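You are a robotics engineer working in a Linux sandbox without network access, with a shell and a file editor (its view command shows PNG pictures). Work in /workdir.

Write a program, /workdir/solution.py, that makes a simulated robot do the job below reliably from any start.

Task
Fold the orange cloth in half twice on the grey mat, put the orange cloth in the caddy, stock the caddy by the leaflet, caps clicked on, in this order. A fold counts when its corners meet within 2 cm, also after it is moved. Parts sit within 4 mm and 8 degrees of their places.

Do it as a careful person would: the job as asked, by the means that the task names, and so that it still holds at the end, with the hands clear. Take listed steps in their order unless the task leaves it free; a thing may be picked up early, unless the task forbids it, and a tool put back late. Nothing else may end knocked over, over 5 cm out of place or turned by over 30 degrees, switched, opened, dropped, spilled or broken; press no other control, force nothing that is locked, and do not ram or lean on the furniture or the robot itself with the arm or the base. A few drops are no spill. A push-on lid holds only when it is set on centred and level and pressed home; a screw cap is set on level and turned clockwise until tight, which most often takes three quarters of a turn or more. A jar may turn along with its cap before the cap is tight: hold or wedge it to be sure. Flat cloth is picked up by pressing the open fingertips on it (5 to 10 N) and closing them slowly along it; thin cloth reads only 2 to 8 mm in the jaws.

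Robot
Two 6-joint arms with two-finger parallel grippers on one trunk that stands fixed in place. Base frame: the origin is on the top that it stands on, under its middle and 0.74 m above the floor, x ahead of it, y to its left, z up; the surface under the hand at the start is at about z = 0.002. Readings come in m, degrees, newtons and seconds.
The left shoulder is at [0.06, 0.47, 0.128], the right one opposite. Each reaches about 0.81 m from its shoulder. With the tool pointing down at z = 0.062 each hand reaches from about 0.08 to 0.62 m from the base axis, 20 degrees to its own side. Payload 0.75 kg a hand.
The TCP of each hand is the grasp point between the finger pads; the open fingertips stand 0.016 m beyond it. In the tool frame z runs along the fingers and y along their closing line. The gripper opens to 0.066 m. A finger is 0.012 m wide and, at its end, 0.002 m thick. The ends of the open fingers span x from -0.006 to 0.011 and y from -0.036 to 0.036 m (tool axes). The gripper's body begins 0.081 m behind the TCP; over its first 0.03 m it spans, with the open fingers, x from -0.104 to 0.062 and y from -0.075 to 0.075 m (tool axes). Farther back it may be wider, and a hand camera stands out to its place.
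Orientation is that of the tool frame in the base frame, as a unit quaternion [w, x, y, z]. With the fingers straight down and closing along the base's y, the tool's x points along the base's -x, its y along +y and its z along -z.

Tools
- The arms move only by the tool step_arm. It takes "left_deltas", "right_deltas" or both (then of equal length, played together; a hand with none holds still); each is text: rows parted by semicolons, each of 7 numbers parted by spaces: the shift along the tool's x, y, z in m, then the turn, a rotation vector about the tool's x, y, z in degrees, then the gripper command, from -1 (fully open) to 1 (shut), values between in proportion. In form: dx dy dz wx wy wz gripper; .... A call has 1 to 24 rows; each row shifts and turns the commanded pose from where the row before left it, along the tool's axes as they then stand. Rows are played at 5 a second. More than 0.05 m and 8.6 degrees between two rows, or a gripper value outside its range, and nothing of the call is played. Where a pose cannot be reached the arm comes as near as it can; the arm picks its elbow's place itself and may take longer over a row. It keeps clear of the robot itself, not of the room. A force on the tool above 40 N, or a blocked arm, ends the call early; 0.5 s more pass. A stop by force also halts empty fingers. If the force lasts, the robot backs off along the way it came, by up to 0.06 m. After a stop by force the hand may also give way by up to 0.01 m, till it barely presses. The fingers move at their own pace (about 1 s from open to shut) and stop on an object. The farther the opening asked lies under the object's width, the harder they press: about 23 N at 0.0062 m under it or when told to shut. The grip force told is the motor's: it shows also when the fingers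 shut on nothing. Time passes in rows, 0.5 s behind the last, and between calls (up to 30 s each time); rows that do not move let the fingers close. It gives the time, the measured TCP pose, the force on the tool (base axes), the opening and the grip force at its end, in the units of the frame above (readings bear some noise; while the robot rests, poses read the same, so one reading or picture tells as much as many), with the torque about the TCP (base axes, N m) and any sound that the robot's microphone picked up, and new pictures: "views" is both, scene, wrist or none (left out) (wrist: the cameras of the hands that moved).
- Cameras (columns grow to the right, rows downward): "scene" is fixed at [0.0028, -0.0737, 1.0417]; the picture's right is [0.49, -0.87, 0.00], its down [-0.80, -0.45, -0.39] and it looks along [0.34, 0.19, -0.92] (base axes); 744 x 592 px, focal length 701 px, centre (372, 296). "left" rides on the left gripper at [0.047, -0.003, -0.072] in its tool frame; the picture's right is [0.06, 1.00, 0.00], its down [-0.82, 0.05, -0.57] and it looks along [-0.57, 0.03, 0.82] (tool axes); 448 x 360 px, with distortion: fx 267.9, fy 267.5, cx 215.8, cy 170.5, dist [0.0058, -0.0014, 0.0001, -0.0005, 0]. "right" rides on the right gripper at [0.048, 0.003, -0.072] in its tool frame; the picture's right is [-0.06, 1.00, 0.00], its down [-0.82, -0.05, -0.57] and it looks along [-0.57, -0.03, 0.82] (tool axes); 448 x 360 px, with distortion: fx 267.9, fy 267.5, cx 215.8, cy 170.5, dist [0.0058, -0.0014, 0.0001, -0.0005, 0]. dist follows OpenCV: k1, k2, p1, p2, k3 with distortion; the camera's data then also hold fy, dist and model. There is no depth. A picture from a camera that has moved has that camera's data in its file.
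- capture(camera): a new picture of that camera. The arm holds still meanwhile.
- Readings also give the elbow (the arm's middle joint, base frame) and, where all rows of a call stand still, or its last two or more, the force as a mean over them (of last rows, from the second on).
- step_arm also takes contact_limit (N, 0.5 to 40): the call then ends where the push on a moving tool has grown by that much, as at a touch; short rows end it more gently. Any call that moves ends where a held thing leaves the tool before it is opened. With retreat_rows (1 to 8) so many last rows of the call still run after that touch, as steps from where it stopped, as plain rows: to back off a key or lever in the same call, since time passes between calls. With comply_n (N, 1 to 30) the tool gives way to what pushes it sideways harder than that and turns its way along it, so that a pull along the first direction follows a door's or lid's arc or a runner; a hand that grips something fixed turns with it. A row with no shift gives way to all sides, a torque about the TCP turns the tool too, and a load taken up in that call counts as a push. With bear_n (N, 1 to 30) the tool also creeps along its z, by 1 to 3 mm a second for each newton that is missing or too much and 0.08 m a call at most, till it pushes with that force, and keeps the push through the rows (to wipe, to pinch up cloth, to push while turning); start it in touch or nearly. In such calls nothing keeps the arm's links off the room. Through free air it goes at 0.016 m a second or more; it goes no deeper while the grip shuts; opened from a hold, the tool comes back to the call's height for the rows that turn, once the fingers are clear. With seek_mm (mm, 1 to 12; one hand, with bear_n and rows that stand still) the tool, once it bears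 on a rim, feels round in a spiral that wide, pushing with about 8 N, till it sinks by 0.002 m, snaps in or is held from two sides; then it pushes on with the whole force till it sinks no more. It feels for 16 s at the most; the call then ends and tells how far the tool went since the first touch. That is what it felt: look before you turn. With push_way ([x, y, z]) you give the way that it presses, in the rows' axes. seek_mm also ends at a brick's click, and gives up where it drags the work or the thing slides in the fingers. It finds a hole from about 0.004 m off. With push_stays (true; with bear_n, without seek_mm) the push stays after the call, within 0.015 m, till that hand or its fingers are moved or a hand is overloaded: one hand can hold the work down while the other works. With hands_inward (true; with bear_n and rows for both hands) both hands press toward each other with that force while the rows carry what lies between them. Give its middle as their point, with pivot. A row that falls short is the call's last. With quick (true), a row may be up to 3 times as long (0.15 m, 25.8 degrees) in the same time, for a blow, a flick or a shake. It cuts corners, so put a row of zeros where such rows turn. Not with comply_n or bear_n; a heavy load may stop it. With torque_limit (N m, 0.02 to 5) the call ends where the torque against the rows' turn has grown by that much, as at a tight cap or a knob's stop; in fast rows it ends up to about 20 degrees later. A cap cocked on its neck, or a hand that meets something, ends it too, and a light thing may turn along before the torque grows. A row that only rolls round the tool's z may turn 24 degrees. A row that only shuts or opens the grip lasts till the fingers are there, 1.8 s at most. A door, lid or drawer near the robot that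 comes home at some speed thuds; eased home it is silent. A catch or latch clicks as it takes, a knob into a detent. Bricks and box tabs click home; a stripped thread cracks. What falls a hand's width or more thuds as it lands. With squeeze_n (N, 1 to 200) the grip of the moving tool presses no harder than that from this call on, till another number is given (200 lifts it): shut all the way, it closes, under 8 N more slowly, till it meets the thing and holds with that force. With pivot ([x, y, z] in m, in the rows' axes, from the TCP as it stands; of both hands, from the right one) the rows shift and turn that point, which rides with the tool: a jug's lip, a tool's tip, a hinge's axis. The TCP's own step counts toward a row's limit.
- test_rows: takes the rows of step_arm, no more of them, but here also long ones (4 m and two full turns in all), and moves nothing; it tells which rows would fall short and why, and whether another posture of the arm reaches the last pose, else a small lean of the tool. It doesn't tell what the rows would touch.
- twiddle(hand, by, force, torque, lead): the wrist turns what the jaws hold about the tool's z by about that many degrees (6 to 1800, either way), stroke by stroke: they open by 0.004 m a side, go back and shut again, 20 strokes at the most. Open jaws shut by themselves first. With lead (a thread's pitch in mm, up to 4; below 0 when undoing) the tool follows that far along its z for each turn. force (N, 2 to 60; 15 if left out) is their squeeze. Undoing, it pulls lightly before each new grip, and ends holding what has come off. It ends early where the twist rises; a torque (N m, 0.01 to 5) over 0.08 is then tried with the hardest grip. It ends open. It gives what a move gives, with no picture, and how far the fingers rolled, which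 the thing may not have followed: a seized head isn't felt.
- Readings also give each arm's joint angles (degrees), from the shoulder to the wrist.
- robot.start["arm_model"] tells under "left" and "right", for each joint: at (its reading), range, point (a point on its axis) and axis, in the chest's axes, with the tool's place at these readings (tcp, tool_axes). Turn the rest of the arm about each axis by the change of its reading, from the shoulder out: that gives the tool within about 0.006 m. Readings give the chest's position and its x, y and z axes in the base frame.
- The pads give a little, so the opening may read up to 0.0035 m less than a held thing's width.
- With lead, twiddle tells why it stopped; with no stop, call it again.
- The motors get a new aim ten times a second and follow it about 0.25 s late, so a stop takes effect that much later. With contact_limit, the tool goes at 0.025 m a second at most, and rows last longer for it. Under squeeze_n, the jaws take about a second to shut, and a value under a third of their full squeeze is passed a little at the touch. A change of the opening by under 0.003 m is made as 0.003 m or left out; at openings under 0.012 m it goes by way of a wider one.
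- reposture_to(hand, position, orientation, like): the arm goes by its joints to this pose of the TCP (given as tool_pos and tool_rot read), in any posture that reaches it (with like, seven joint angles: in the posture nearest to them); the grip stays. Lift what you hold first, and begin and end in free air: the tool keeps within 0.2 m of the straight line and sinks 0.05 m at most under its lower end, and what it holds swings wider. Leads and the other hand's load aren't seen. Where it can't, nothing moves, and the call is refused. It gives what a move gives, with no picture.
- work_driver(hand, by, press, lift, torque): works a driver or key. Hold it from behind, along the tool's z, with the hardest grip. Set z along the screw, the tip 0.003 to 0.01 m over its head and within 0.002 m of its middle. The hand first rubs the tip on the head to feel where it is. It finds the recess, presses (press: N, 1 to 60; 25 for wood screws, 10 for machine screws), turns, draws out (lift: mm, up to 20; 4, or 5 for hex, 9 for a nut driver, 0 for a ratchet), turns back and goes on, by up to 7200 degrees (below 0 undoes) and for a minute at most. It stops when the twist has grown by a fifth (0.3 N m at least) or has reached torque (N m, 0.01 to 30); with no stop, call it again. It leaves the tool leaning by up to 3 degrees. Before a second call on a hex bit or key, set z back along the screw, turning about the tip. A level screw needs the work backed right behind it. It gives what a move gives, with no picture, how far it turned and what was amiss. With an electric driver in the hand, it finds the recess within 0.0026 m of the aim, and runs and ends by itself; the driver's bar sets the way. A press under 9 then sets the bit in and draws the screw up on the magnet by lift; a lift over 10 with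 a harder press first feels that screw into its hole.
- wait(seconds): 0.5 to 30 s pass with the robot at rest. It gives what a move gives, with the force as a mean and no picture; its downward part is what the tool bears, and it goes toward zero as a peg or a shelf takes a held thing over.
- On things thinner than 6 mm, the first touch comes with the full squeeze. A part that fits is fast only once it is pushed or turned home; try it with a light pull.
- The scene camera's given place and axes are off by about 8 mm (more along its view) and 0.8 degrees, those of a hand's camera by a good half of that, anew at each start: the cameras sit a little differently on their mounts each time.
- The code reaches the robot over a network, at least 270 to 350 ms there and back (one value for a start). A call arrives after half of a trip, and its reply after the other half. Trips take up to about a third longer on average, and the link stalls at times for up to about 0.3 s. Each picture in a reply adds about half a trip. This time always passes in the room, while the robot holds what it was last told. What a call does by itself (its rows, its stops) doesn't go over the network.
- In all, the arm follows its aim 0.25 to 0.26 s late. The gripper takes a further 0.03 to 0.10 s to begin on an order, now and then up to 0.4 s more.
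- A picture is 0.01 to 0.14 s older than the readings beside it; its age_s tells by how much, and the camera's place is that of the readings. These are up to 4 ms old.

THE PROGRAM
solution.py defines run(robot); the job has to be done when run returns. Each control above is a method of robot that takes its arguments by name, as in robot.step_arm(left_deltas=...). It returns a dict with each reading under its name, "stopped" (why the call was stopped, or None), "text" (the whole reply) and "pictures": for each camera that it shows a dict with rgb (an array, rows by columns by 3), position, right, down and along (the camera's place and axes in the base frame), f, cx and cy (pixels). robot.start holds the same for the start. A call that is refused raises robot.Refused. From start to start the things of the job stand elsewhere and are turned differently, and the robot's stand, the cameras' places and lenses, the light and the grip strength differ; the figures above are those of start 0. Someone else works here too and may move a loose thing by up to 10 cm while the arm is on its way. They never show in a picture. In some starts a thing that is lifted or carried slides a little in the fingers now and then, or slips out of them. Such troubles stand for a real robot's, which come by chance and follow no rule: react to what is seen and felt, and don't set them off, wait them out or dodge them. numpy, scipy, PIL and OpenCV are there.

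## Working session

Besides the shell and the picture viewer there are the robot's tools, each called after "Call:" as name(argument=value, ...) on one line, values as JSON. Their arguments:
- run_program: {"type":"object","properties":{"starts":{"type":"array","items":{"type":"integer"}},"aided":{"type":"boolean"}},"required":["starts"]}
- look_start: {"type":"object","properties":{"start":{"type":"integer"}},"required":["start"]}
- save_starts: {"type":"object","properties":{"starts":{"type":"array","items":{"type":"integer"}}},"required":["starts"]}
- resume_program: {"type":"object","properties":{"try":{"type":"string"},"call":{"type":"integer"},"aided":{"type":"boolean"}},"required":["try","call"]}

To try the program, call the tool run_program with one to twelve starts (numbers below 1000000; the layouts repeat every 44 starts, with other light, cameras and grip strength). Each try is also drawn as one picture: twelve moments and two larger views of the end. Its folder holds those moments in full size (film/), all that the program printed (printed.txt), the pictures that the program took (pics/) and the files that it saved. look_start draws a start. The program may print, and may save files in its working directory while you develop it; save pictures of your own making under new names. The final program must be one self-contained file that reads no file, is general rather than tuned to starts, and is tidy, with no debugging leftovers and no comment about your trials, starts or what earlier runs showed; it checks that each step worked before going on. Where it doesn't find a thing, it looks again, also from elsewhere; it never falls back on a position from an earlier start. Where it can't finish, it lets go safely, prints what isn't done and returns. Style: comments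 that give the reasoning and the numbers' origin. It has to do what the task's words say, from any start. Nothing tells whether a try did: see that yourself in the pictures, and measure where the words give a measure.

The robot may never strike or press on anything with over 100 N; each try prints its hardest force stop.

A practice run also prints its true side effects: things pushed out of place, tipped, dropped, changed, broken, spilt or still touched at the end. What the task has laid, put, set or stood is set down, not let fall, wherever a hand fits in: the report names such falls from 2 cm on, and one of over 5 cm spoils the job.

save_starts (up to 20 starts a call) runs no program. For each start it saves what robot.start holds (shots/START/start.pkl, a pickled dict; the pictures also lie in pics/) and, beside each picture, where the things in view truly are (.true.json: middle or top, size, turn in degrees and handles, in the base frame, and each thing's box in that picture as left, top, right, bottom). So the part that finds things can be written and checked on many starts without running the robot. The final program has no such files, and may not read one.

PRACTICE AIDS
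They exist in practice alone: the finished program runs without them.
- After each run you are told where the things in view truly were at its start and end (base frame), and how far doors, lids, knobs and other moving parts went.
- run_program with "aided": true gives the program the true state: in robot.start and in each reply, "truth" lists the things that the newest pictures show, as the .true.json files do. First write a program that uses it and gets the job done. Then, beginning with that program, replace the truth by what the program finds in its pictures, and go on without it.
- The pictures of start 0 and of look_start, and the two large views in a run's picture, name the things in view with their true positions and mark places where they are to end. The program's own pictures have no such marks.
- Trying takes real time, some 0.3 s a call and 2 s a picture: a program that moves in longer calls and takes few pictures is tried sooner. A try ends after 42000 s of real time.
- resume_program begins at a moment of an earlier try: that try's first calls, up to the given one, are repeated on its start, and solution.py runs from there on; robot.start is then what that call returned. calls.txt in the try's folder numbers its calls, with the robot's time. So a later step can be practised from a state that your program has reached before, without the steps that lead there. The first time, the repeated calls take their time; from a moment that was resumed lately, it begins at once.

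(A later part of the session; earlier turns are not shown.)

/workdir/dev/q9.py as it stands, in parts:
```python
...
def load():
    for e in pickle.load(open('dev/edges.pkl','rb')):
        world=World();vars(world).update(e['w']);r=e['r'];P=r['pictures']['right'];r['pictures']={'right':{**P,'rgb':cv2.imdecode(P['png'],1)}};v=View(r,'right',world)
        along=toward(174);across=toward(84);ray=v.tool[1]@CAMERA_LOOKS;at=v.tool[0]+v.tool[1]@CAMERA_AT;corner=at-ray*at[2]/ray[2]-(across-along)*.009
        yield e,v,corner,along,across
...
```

View /workdir/runs/191_start332/film.png

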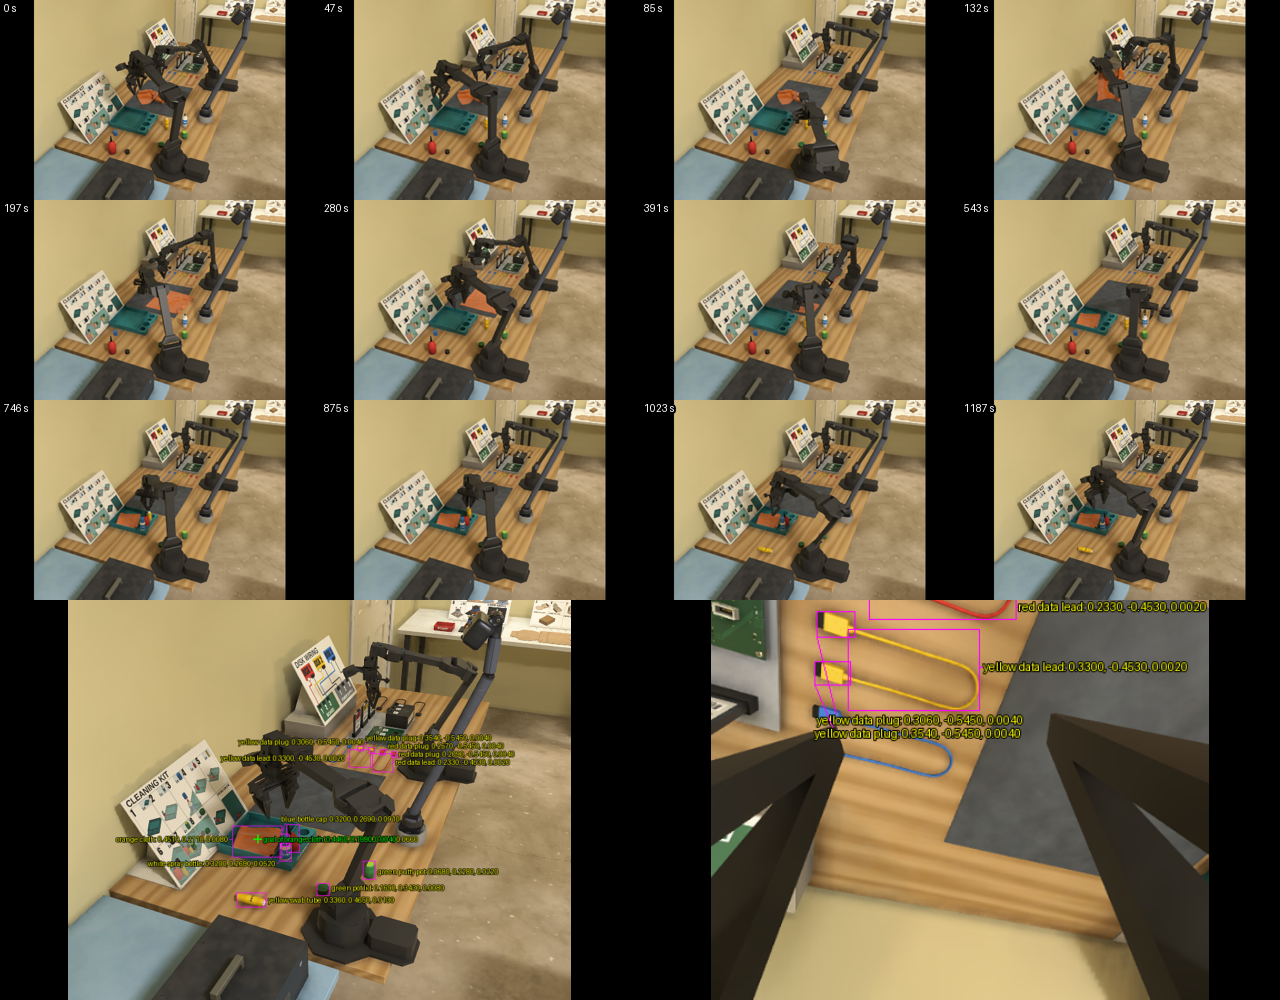

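View /workdir/runs/191_start329/film.png

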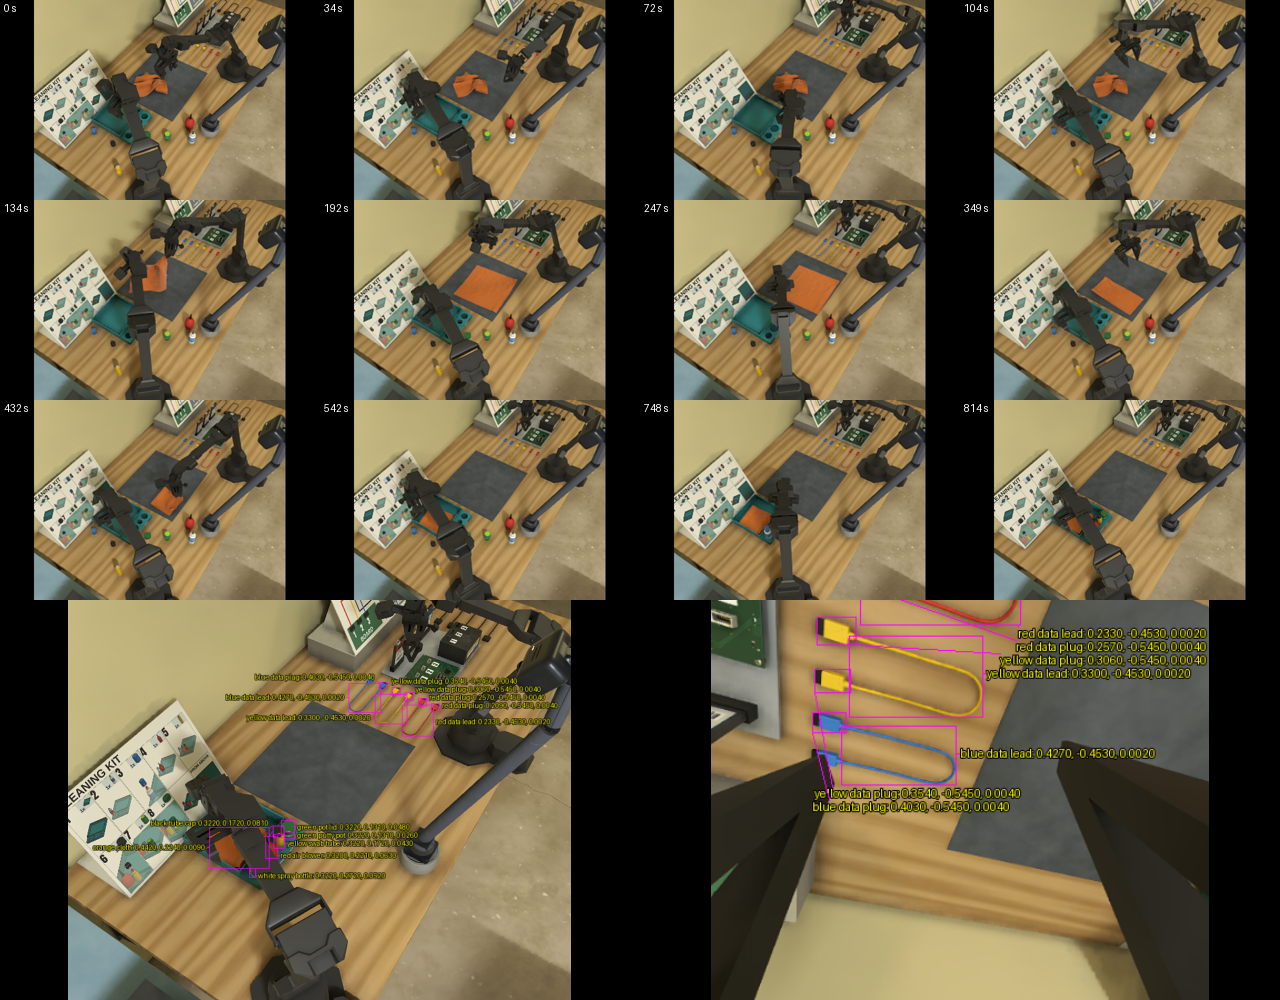

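```bash
cd /workdir && python - <<'E'
import glob,json,re,cv2,numpy as np
def sheet(files,out,cols=6,w=300):
    ims=[]
    for f in files:
        im=cv2.imread(f); im=cv2.resize(im,(w,int(w*360/448)))
        cv2.putText(im,f.split('/')[-1][:-4],(3,14),0,0.5,(0,255,255),1); ims.append(im)
    while len(ims)%cols: ims.append(np.zeros_like(ims[0]))
    cv2.imwrite(out,np.vstack([np.hstack(ims[i:i+cols]) for i in range(0,len(ims),cols)]))
fs=sorted(glob.glob('runs/191_start332/pics/*_left.png'),key=lambda f:int(f.split('/')[-1].split('_')[0]))
print(len(fs)); print(json.load(open(fs[-1][:-4]+'.json')).keys())
print([ (f.split('/')[-1][:3], np.round(json.load(open(f[:-4]+'.json'))['position'],2).tolist()) for f in fs[-130::4]])
fs9=sorted(glob.glob('runs/191_start329/pics/*_left.png'),key=lambda f:int(f.split('/')[-1].split('_')[0]))
sheet(fs9[-3:],'/tmp/s329.png',3,448)
sheet(fs[-120::4],'/tmp/s332.png')
E
```

```text
121
dict_keys(['position', 'right', 'down', 'along', 'f', 'cx', 'cy', 'fy', 'dist', 'model', 'age_s'])
[('000', [0.27, 0.32, 0.4]), ('006', [0.28, 0.35, 0.35]), ('027', [0.31, 0.28, 0.26]), ('034', [0.0, 0.32, 0.21]), ('066', [0.25, 0.38, 0.34]), ('090', [0.25, 0.37, 0.34]), ('158', [0.41, 0.04, 0.11]), ('233', [0.32, 0.28, 0.32]), ('238', [0.31, 0.23, 0.35]), ('242', [0.09, 0.21, 0.27]), ('249', [0.29, 0.29, 0.17]), ('259', [0.44, 0.39, 0.13]), ('279', [0.28, 0.3, 0.21]), ('295', [0.36, 0.49, 0.12]), ('306', [0.29, 0.26, 0.23]), ('313', [0.33, 0.13, 0.26]), ('330', [0.52, 0.13, 0.27]), ('336', [0.27, 0.35, 0.35]), ('340', [0.28, 0.47, 0.12]), ('395', [0.32, 0.22, 0.21]), ('436', [0.33, 0.22, 0.26]), ('508', [0.32, 0.22, 0.19]), ('531', [0.31, 0.23, 0.35]), ('536', [0.22, 0.52, 0.26]), ('542', [0.29, 0.42, 0.35]), ('546', [0.32, 0.44, 0.35]), ('552', [0.52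, 0.14, 0.26]), ('557', [0.27, 0.35, 0.35]), ('562', [0.52, 0.14, 0.26]), ('568', [0.27, 0.36, 0.35]), ('573', [0.52, 0.13, 0.26])]
```

View /tmp/s332.png

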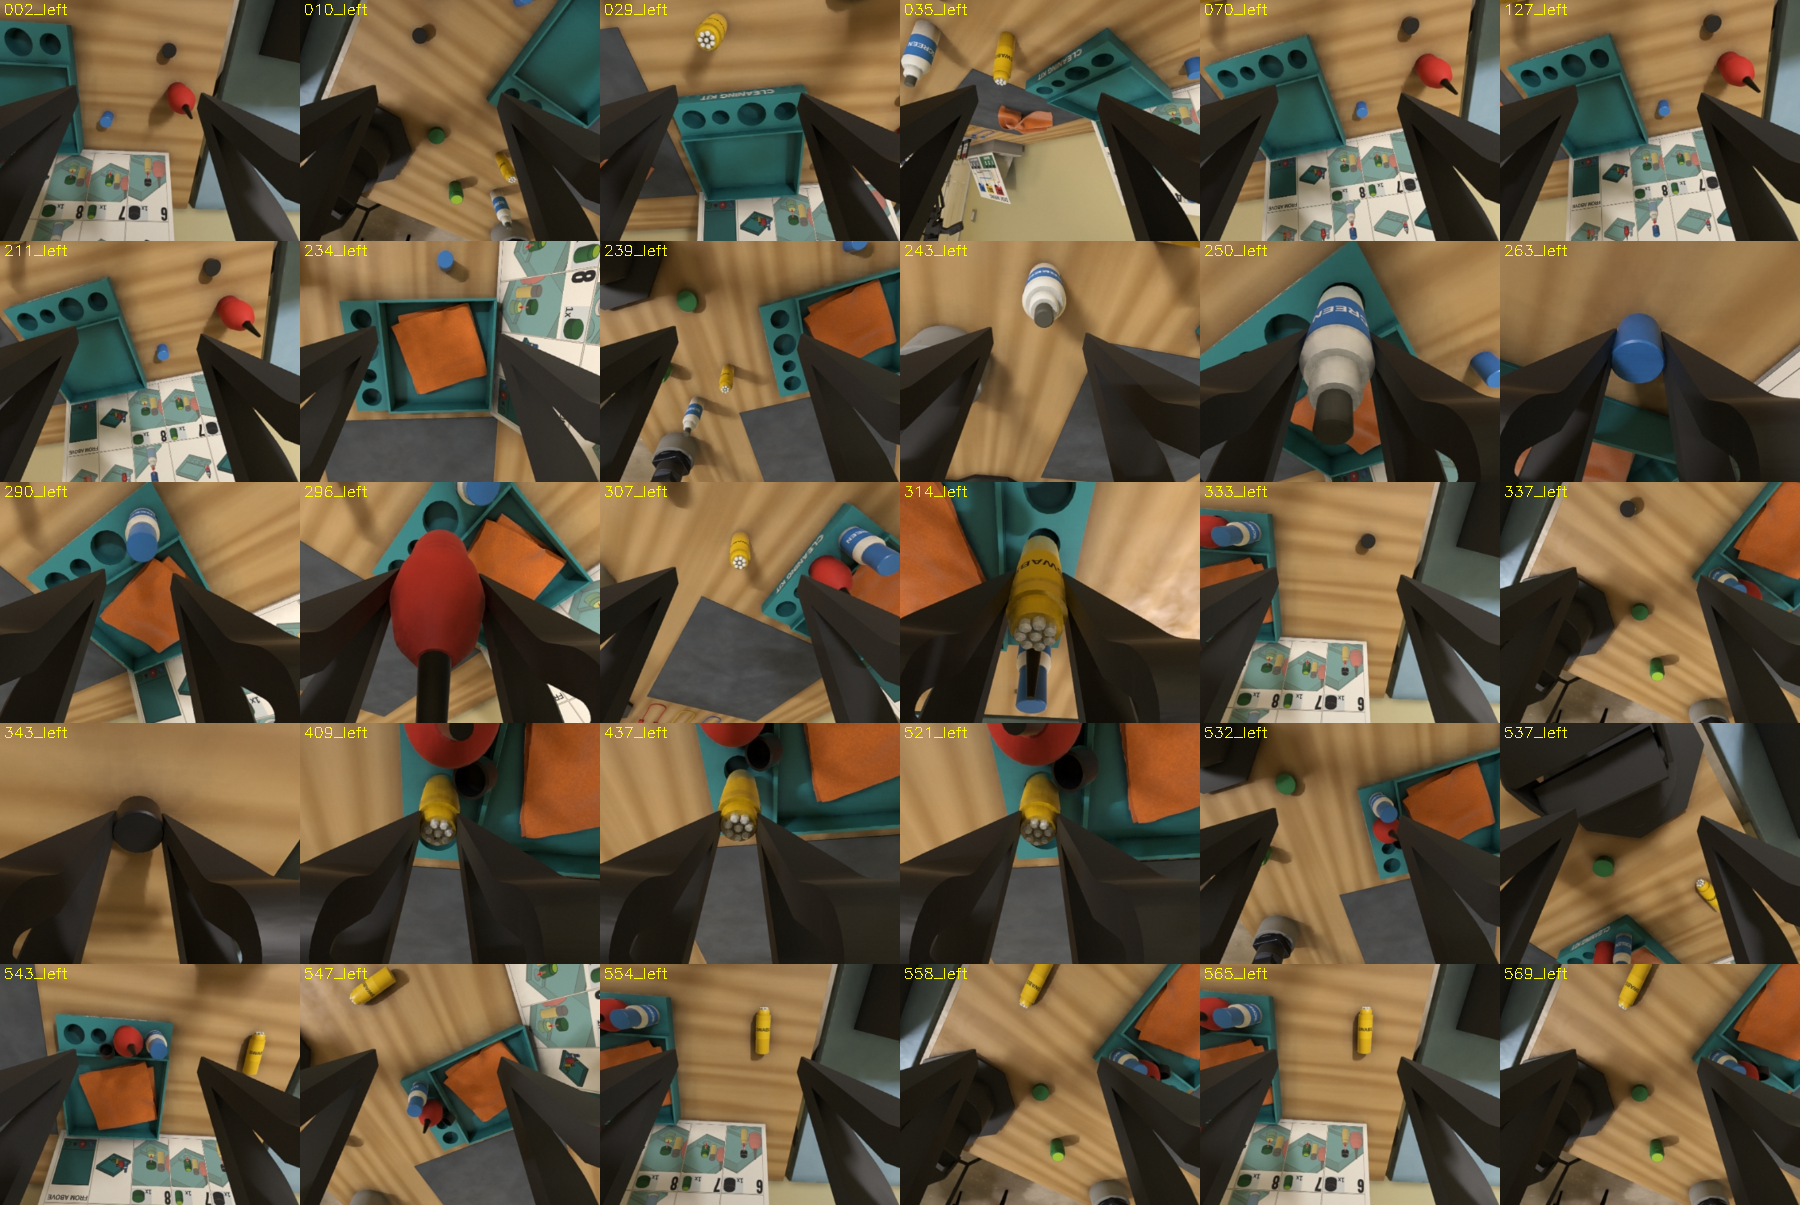

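View /tmp/s329.png

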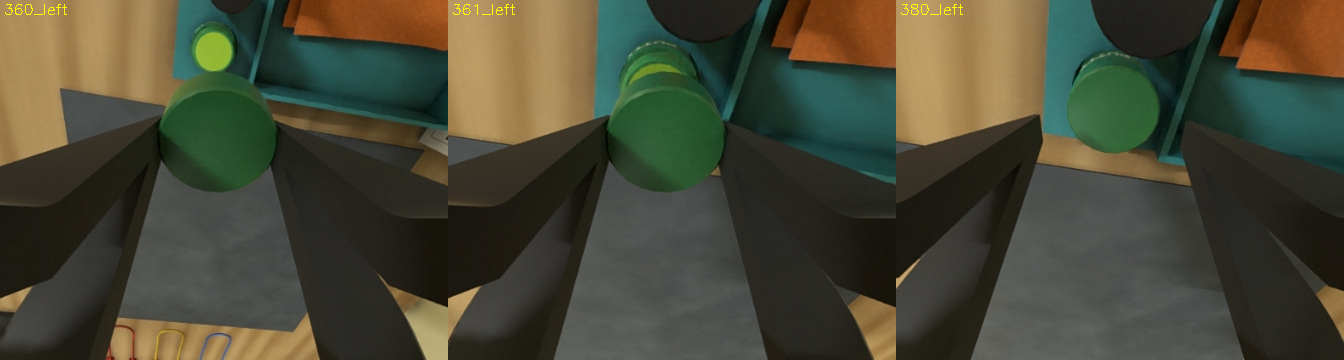

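```bash
cd /workdir && cat > /tmp/sh.py <<'E'
import glob,json,cv2,numpy as np,sys
def sheet(files,out,cols=4,w=448):
    ims=[]
    for f in files:
        im=cv2.imread(f); im=cv2.resize(im,(w,int(w*360/448)))
        p=np.round(json.load(open(f[:-4]+'.json'))['position'],3)
        cv2.putText(im,f.split('/')[-1][:-4]+' '+str(p),(3,14),0,0.45,(0,255,255),1); ims.append(im)
    while len(ims)%cols: ims.append(np.zeros_like(ims[0]))
    cv2.imwrite(out,np.vstack([np.hstack(ims[i:i+cols]) for i in range(0,len(ims),cols)]))
n=lambda f:int(f.split('/')[-1].split('_')[0])
run,a,b,out=sys.argv[1],int(sys.argv[2]),int(sys.argv[3]),sys.argv[4]
fs=[f for f in sorted(glob.glob(f'runs/{run}/pics/*_left.png'),key=n) if a<=n(f)<=b]
print([n(f) for f in fs]); sheet(fs,out)
E
python /tmp/sh.py 191_start332 339 437 /tmp/s332.png; python /tmp/sh.py 191_start329 325 359 /tmp/s329.png; wc -l src/*; grep -n "^def \|^class \|    def " src/h*.py src/i*.py src/g*.py
```

```text
[339, 340, 343, 344, 345, 395, 409, 420, 433, 436, 437]
[325, 338, 339, 340, 343, 344, 345, 347, 354, 355, 356, 359]
   174 src/a_kin.py
   492 src/b_view.py
   231 src/c_arm.py
   194 src/d_room.py
   279 src/e_find.py
   179 src/f_sheet.py
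   222 src/g_cloth.py
   514 src/g_fold.py
   541 src/h_stock.py
    26 src/i_run.py
  2852 total
src/h_stock.py:13:class Mishap(Exception):
src/h_stock.py:17:def left_view(arms, room, load=None):
src/h_stock.py:28:def left_views(arms, room, poses, load=None):
src/h_stock.py:36:def note_parts(room, views, names):
src/h_stock.py:46:def find_loose(arms, room, views):
src/h_stock.py:58:def look_round(arms, room):
src/h_stock.py:63:def seek_caddy(arms, room, load=None):
src/h_stock.py:72:def best_yaw(room, tip, opening, skip, wanted=0):
src/h_stock.py:76:    def cost(turn):
src/h_stock.py:83:def holds(arms, part):
src/h_stock.py:88:class Load:
src/h_stock.py:91:    def __init__(self, arms, name, foot):
src/h_stock.py:95:    def note_grasp(self, foot):
src/h_stock.py:102:    def follow(self, view):
src/h_stock.py:108:        def shifted_by(points, slide, swing):
src/h_stock.py:111:        def match(change):
src/h_stock.py:122:    def check(self):
src/h_stock.py:126:    def pose(self, tool):
src/h_stock.py:129:    def height_over(self, place):
src/h_stock.py:132:    def mend(self, tool, foot):
src/h_stock.py:139:    def tool_for(self, foot, yaw):
src/h_stock.py:146:def descend(arms, pose, heights):
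src/h_stock.py:151:def confirm(room, name, view):
src/h_stock.py:162:def pick_up(arms, room, name, wary):
src/h_stock.py:167:    def over(height, back=0.0):
src/h_stock.py:204:def arc_middle(view, centre, radius, image):
src/h_stock.py:218:def take_aim(arms, room, load, own, rim, skip, turn):
src/h_stock.py:240:def feel_about(arms, load, aim, yaw, count, pitch):
src/h_stock.py:255:def sink(arms, load, aim, pose, heights):
src/h_stock.py:267:def set_in(arms, room, load, socket, aim, yaw, pitch):
src/h_stock.py:294:def release(arms, part):
src/h_stock.py:306:def press_top(arms, load, aim, yaw):
src/h_stock.py:308:    def over(height):
src/h_stock.py:329:def press_on(arms, load, aim, yaw, rim, pitch):
src/h_stock.py:351:def is_seated(room, name, views):
src/h_stock.py:359:def put_in(arms, room, load, socket, under, seat):
src/h_stock.py:385:def put_back(arms, room, load):
src/h_stock.py:403:def hinged(point, yaw, lean):
src/h_stock.py:408:def turning_place(room, near):
src/h_stock.py:412:    def off_mat(spot):
src/h_stock.py:415:    def cost(choice):
src/h_stock.py:434:def stand_up(arms, room, name, pose):
src/h_stock.py:445:    def cost(angles):
src/h_stock.py:457:    def at(height, lean):
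src/h_stock.py:460:    def expect(done):
src/h_stock.py:465:    def grip():
src/h_stock.py:468:    def set_down(height, lean):
src/h_stock.py:490:def look_closely(arms, room, place, turn):
src/h_stock.py:497:def recover(arms, room, name, views, near, turn):
src/h_stock.py:515:def stock(arms, room, name, place):
src/i_run.py:5:def withdraw(arms):
src/i_run.py:11:def run(robot):
src/g_cloth.py:15:def raised(stance, z):
src/g_cloth.py:21:def one_step(poses):
src/g_cloth.py:25:def shifted(arms, side, shift):
src/g_cloth.py:30:def rise(arms, sides, height=0.05):
src/g_cloth.py:35:def downward(arms, side, force=5):
src/g_cloth.py:40:def lower(arms, stance, top):
src/g_cloth.py:47:def come_down(arms, sheet, stance, opening, top=CLOTH_Z, mend=None):
src/g_cloth.py:66:def rub(arms, side, place, opening, force, shift=None):
src/g_cloth.py:78:def holds_cloth(arms, side):
src/g_cloth.py:82:def pinch(arms, side, place, inward, top, least):
src/g_cloth.py:98:def shut_shifting(arms, side, shift, **options):
src/g_cloth.py:107:def nip(arms, side, inward, force=3):
src/g_cloth.py:118:def lift(arms, stance):
src/g_cloth.py:130:def take(arms, sheet, stance, opening, top=CLOTH_Z, at_hems=False):
src/g_cloth.py:142:def let_go(arms, sides, opening=0.026):
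src/g_cloth.py:147:def swung(before, after):
src/g_cloth.py:160:def lay(arms, plan, opening=0.026):
src/g_cloth.py:174:def corner_choices(corner, along, across):
src/g_cloth.py:181:def edge_choices(edge, inward):
src/g_cloth.py:187:def carried(room, before, tips, yaws):
src/g_cloth.py:201:def glide(length, drag):
src/g_cloth.py:209:def plan_laying(room, choices, opening, ends, turns, way, stops):
src/g_fold.py:5:def spread(arms, room, sheet, handled):
src/g_fold.py:36:def toss(arms, room, sheet, count):
src/g_fold.py:58:def tug(arms, room, sheet, way):
src/g_fold.py:86:def untuck(arms, room, sheet):
src/g_fold.py:103:def press_corner(arms, room, sheet):
src/g_fold.py:115:def strip_places(world):
src/g_fold.py:133:def fold_first(arms, room, sheet):
src/g_fold.py:169:def strip_axes(frame):
src/g_fold.py:175:def inner_finger(place):
src/g_fold.py:181:def plan_page(room, frame, nipped):
src/g_fold.py:187:    def usable(side, pose):
src/g_fold.py:190:    def beside(other, back, z, ahead):
src/g_fold.py:212:def clamp_angles(frame):
src/g_fold.py:220:def plan_second(room, frame):
src/g_fold.py:232:def crease_shift(frame, view, tip):
src/g_fold.py:244:def wall_route(frame, stance, turned):
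src/g_fold.py:257:def clamp_wall(arms, frame):
src/g_fold.py:282:def fold_second(arms, room, sheet):
src/g_fold.py:328:def end_edges(view, corner, along, across):
src/g_fold.py:349:def square_up(arms, room, corner, along, across):
src/g_fold.py:380:def flaws(sheet, way, length, width):
src/g_fold.py:386:def is_flat(sheet, slack=0.005, nick=0.0):
src/g_fold.py:392:def is_strip(sheet):
src/g_fold.py:399:def is_packet(sheet):
src/g_fold.py:407:def flatten(arms, room, count):
src/g_fold.py:437:def is_stowed(sheet, world):
src/g_fold.py:448:def stow(arms, room, sheet):
src/g_fold.py:488:def carry_out(arms, room, sheet, step, ready, done):
src/g_fold.py:501:def fold_and_stow(arms, room):
```

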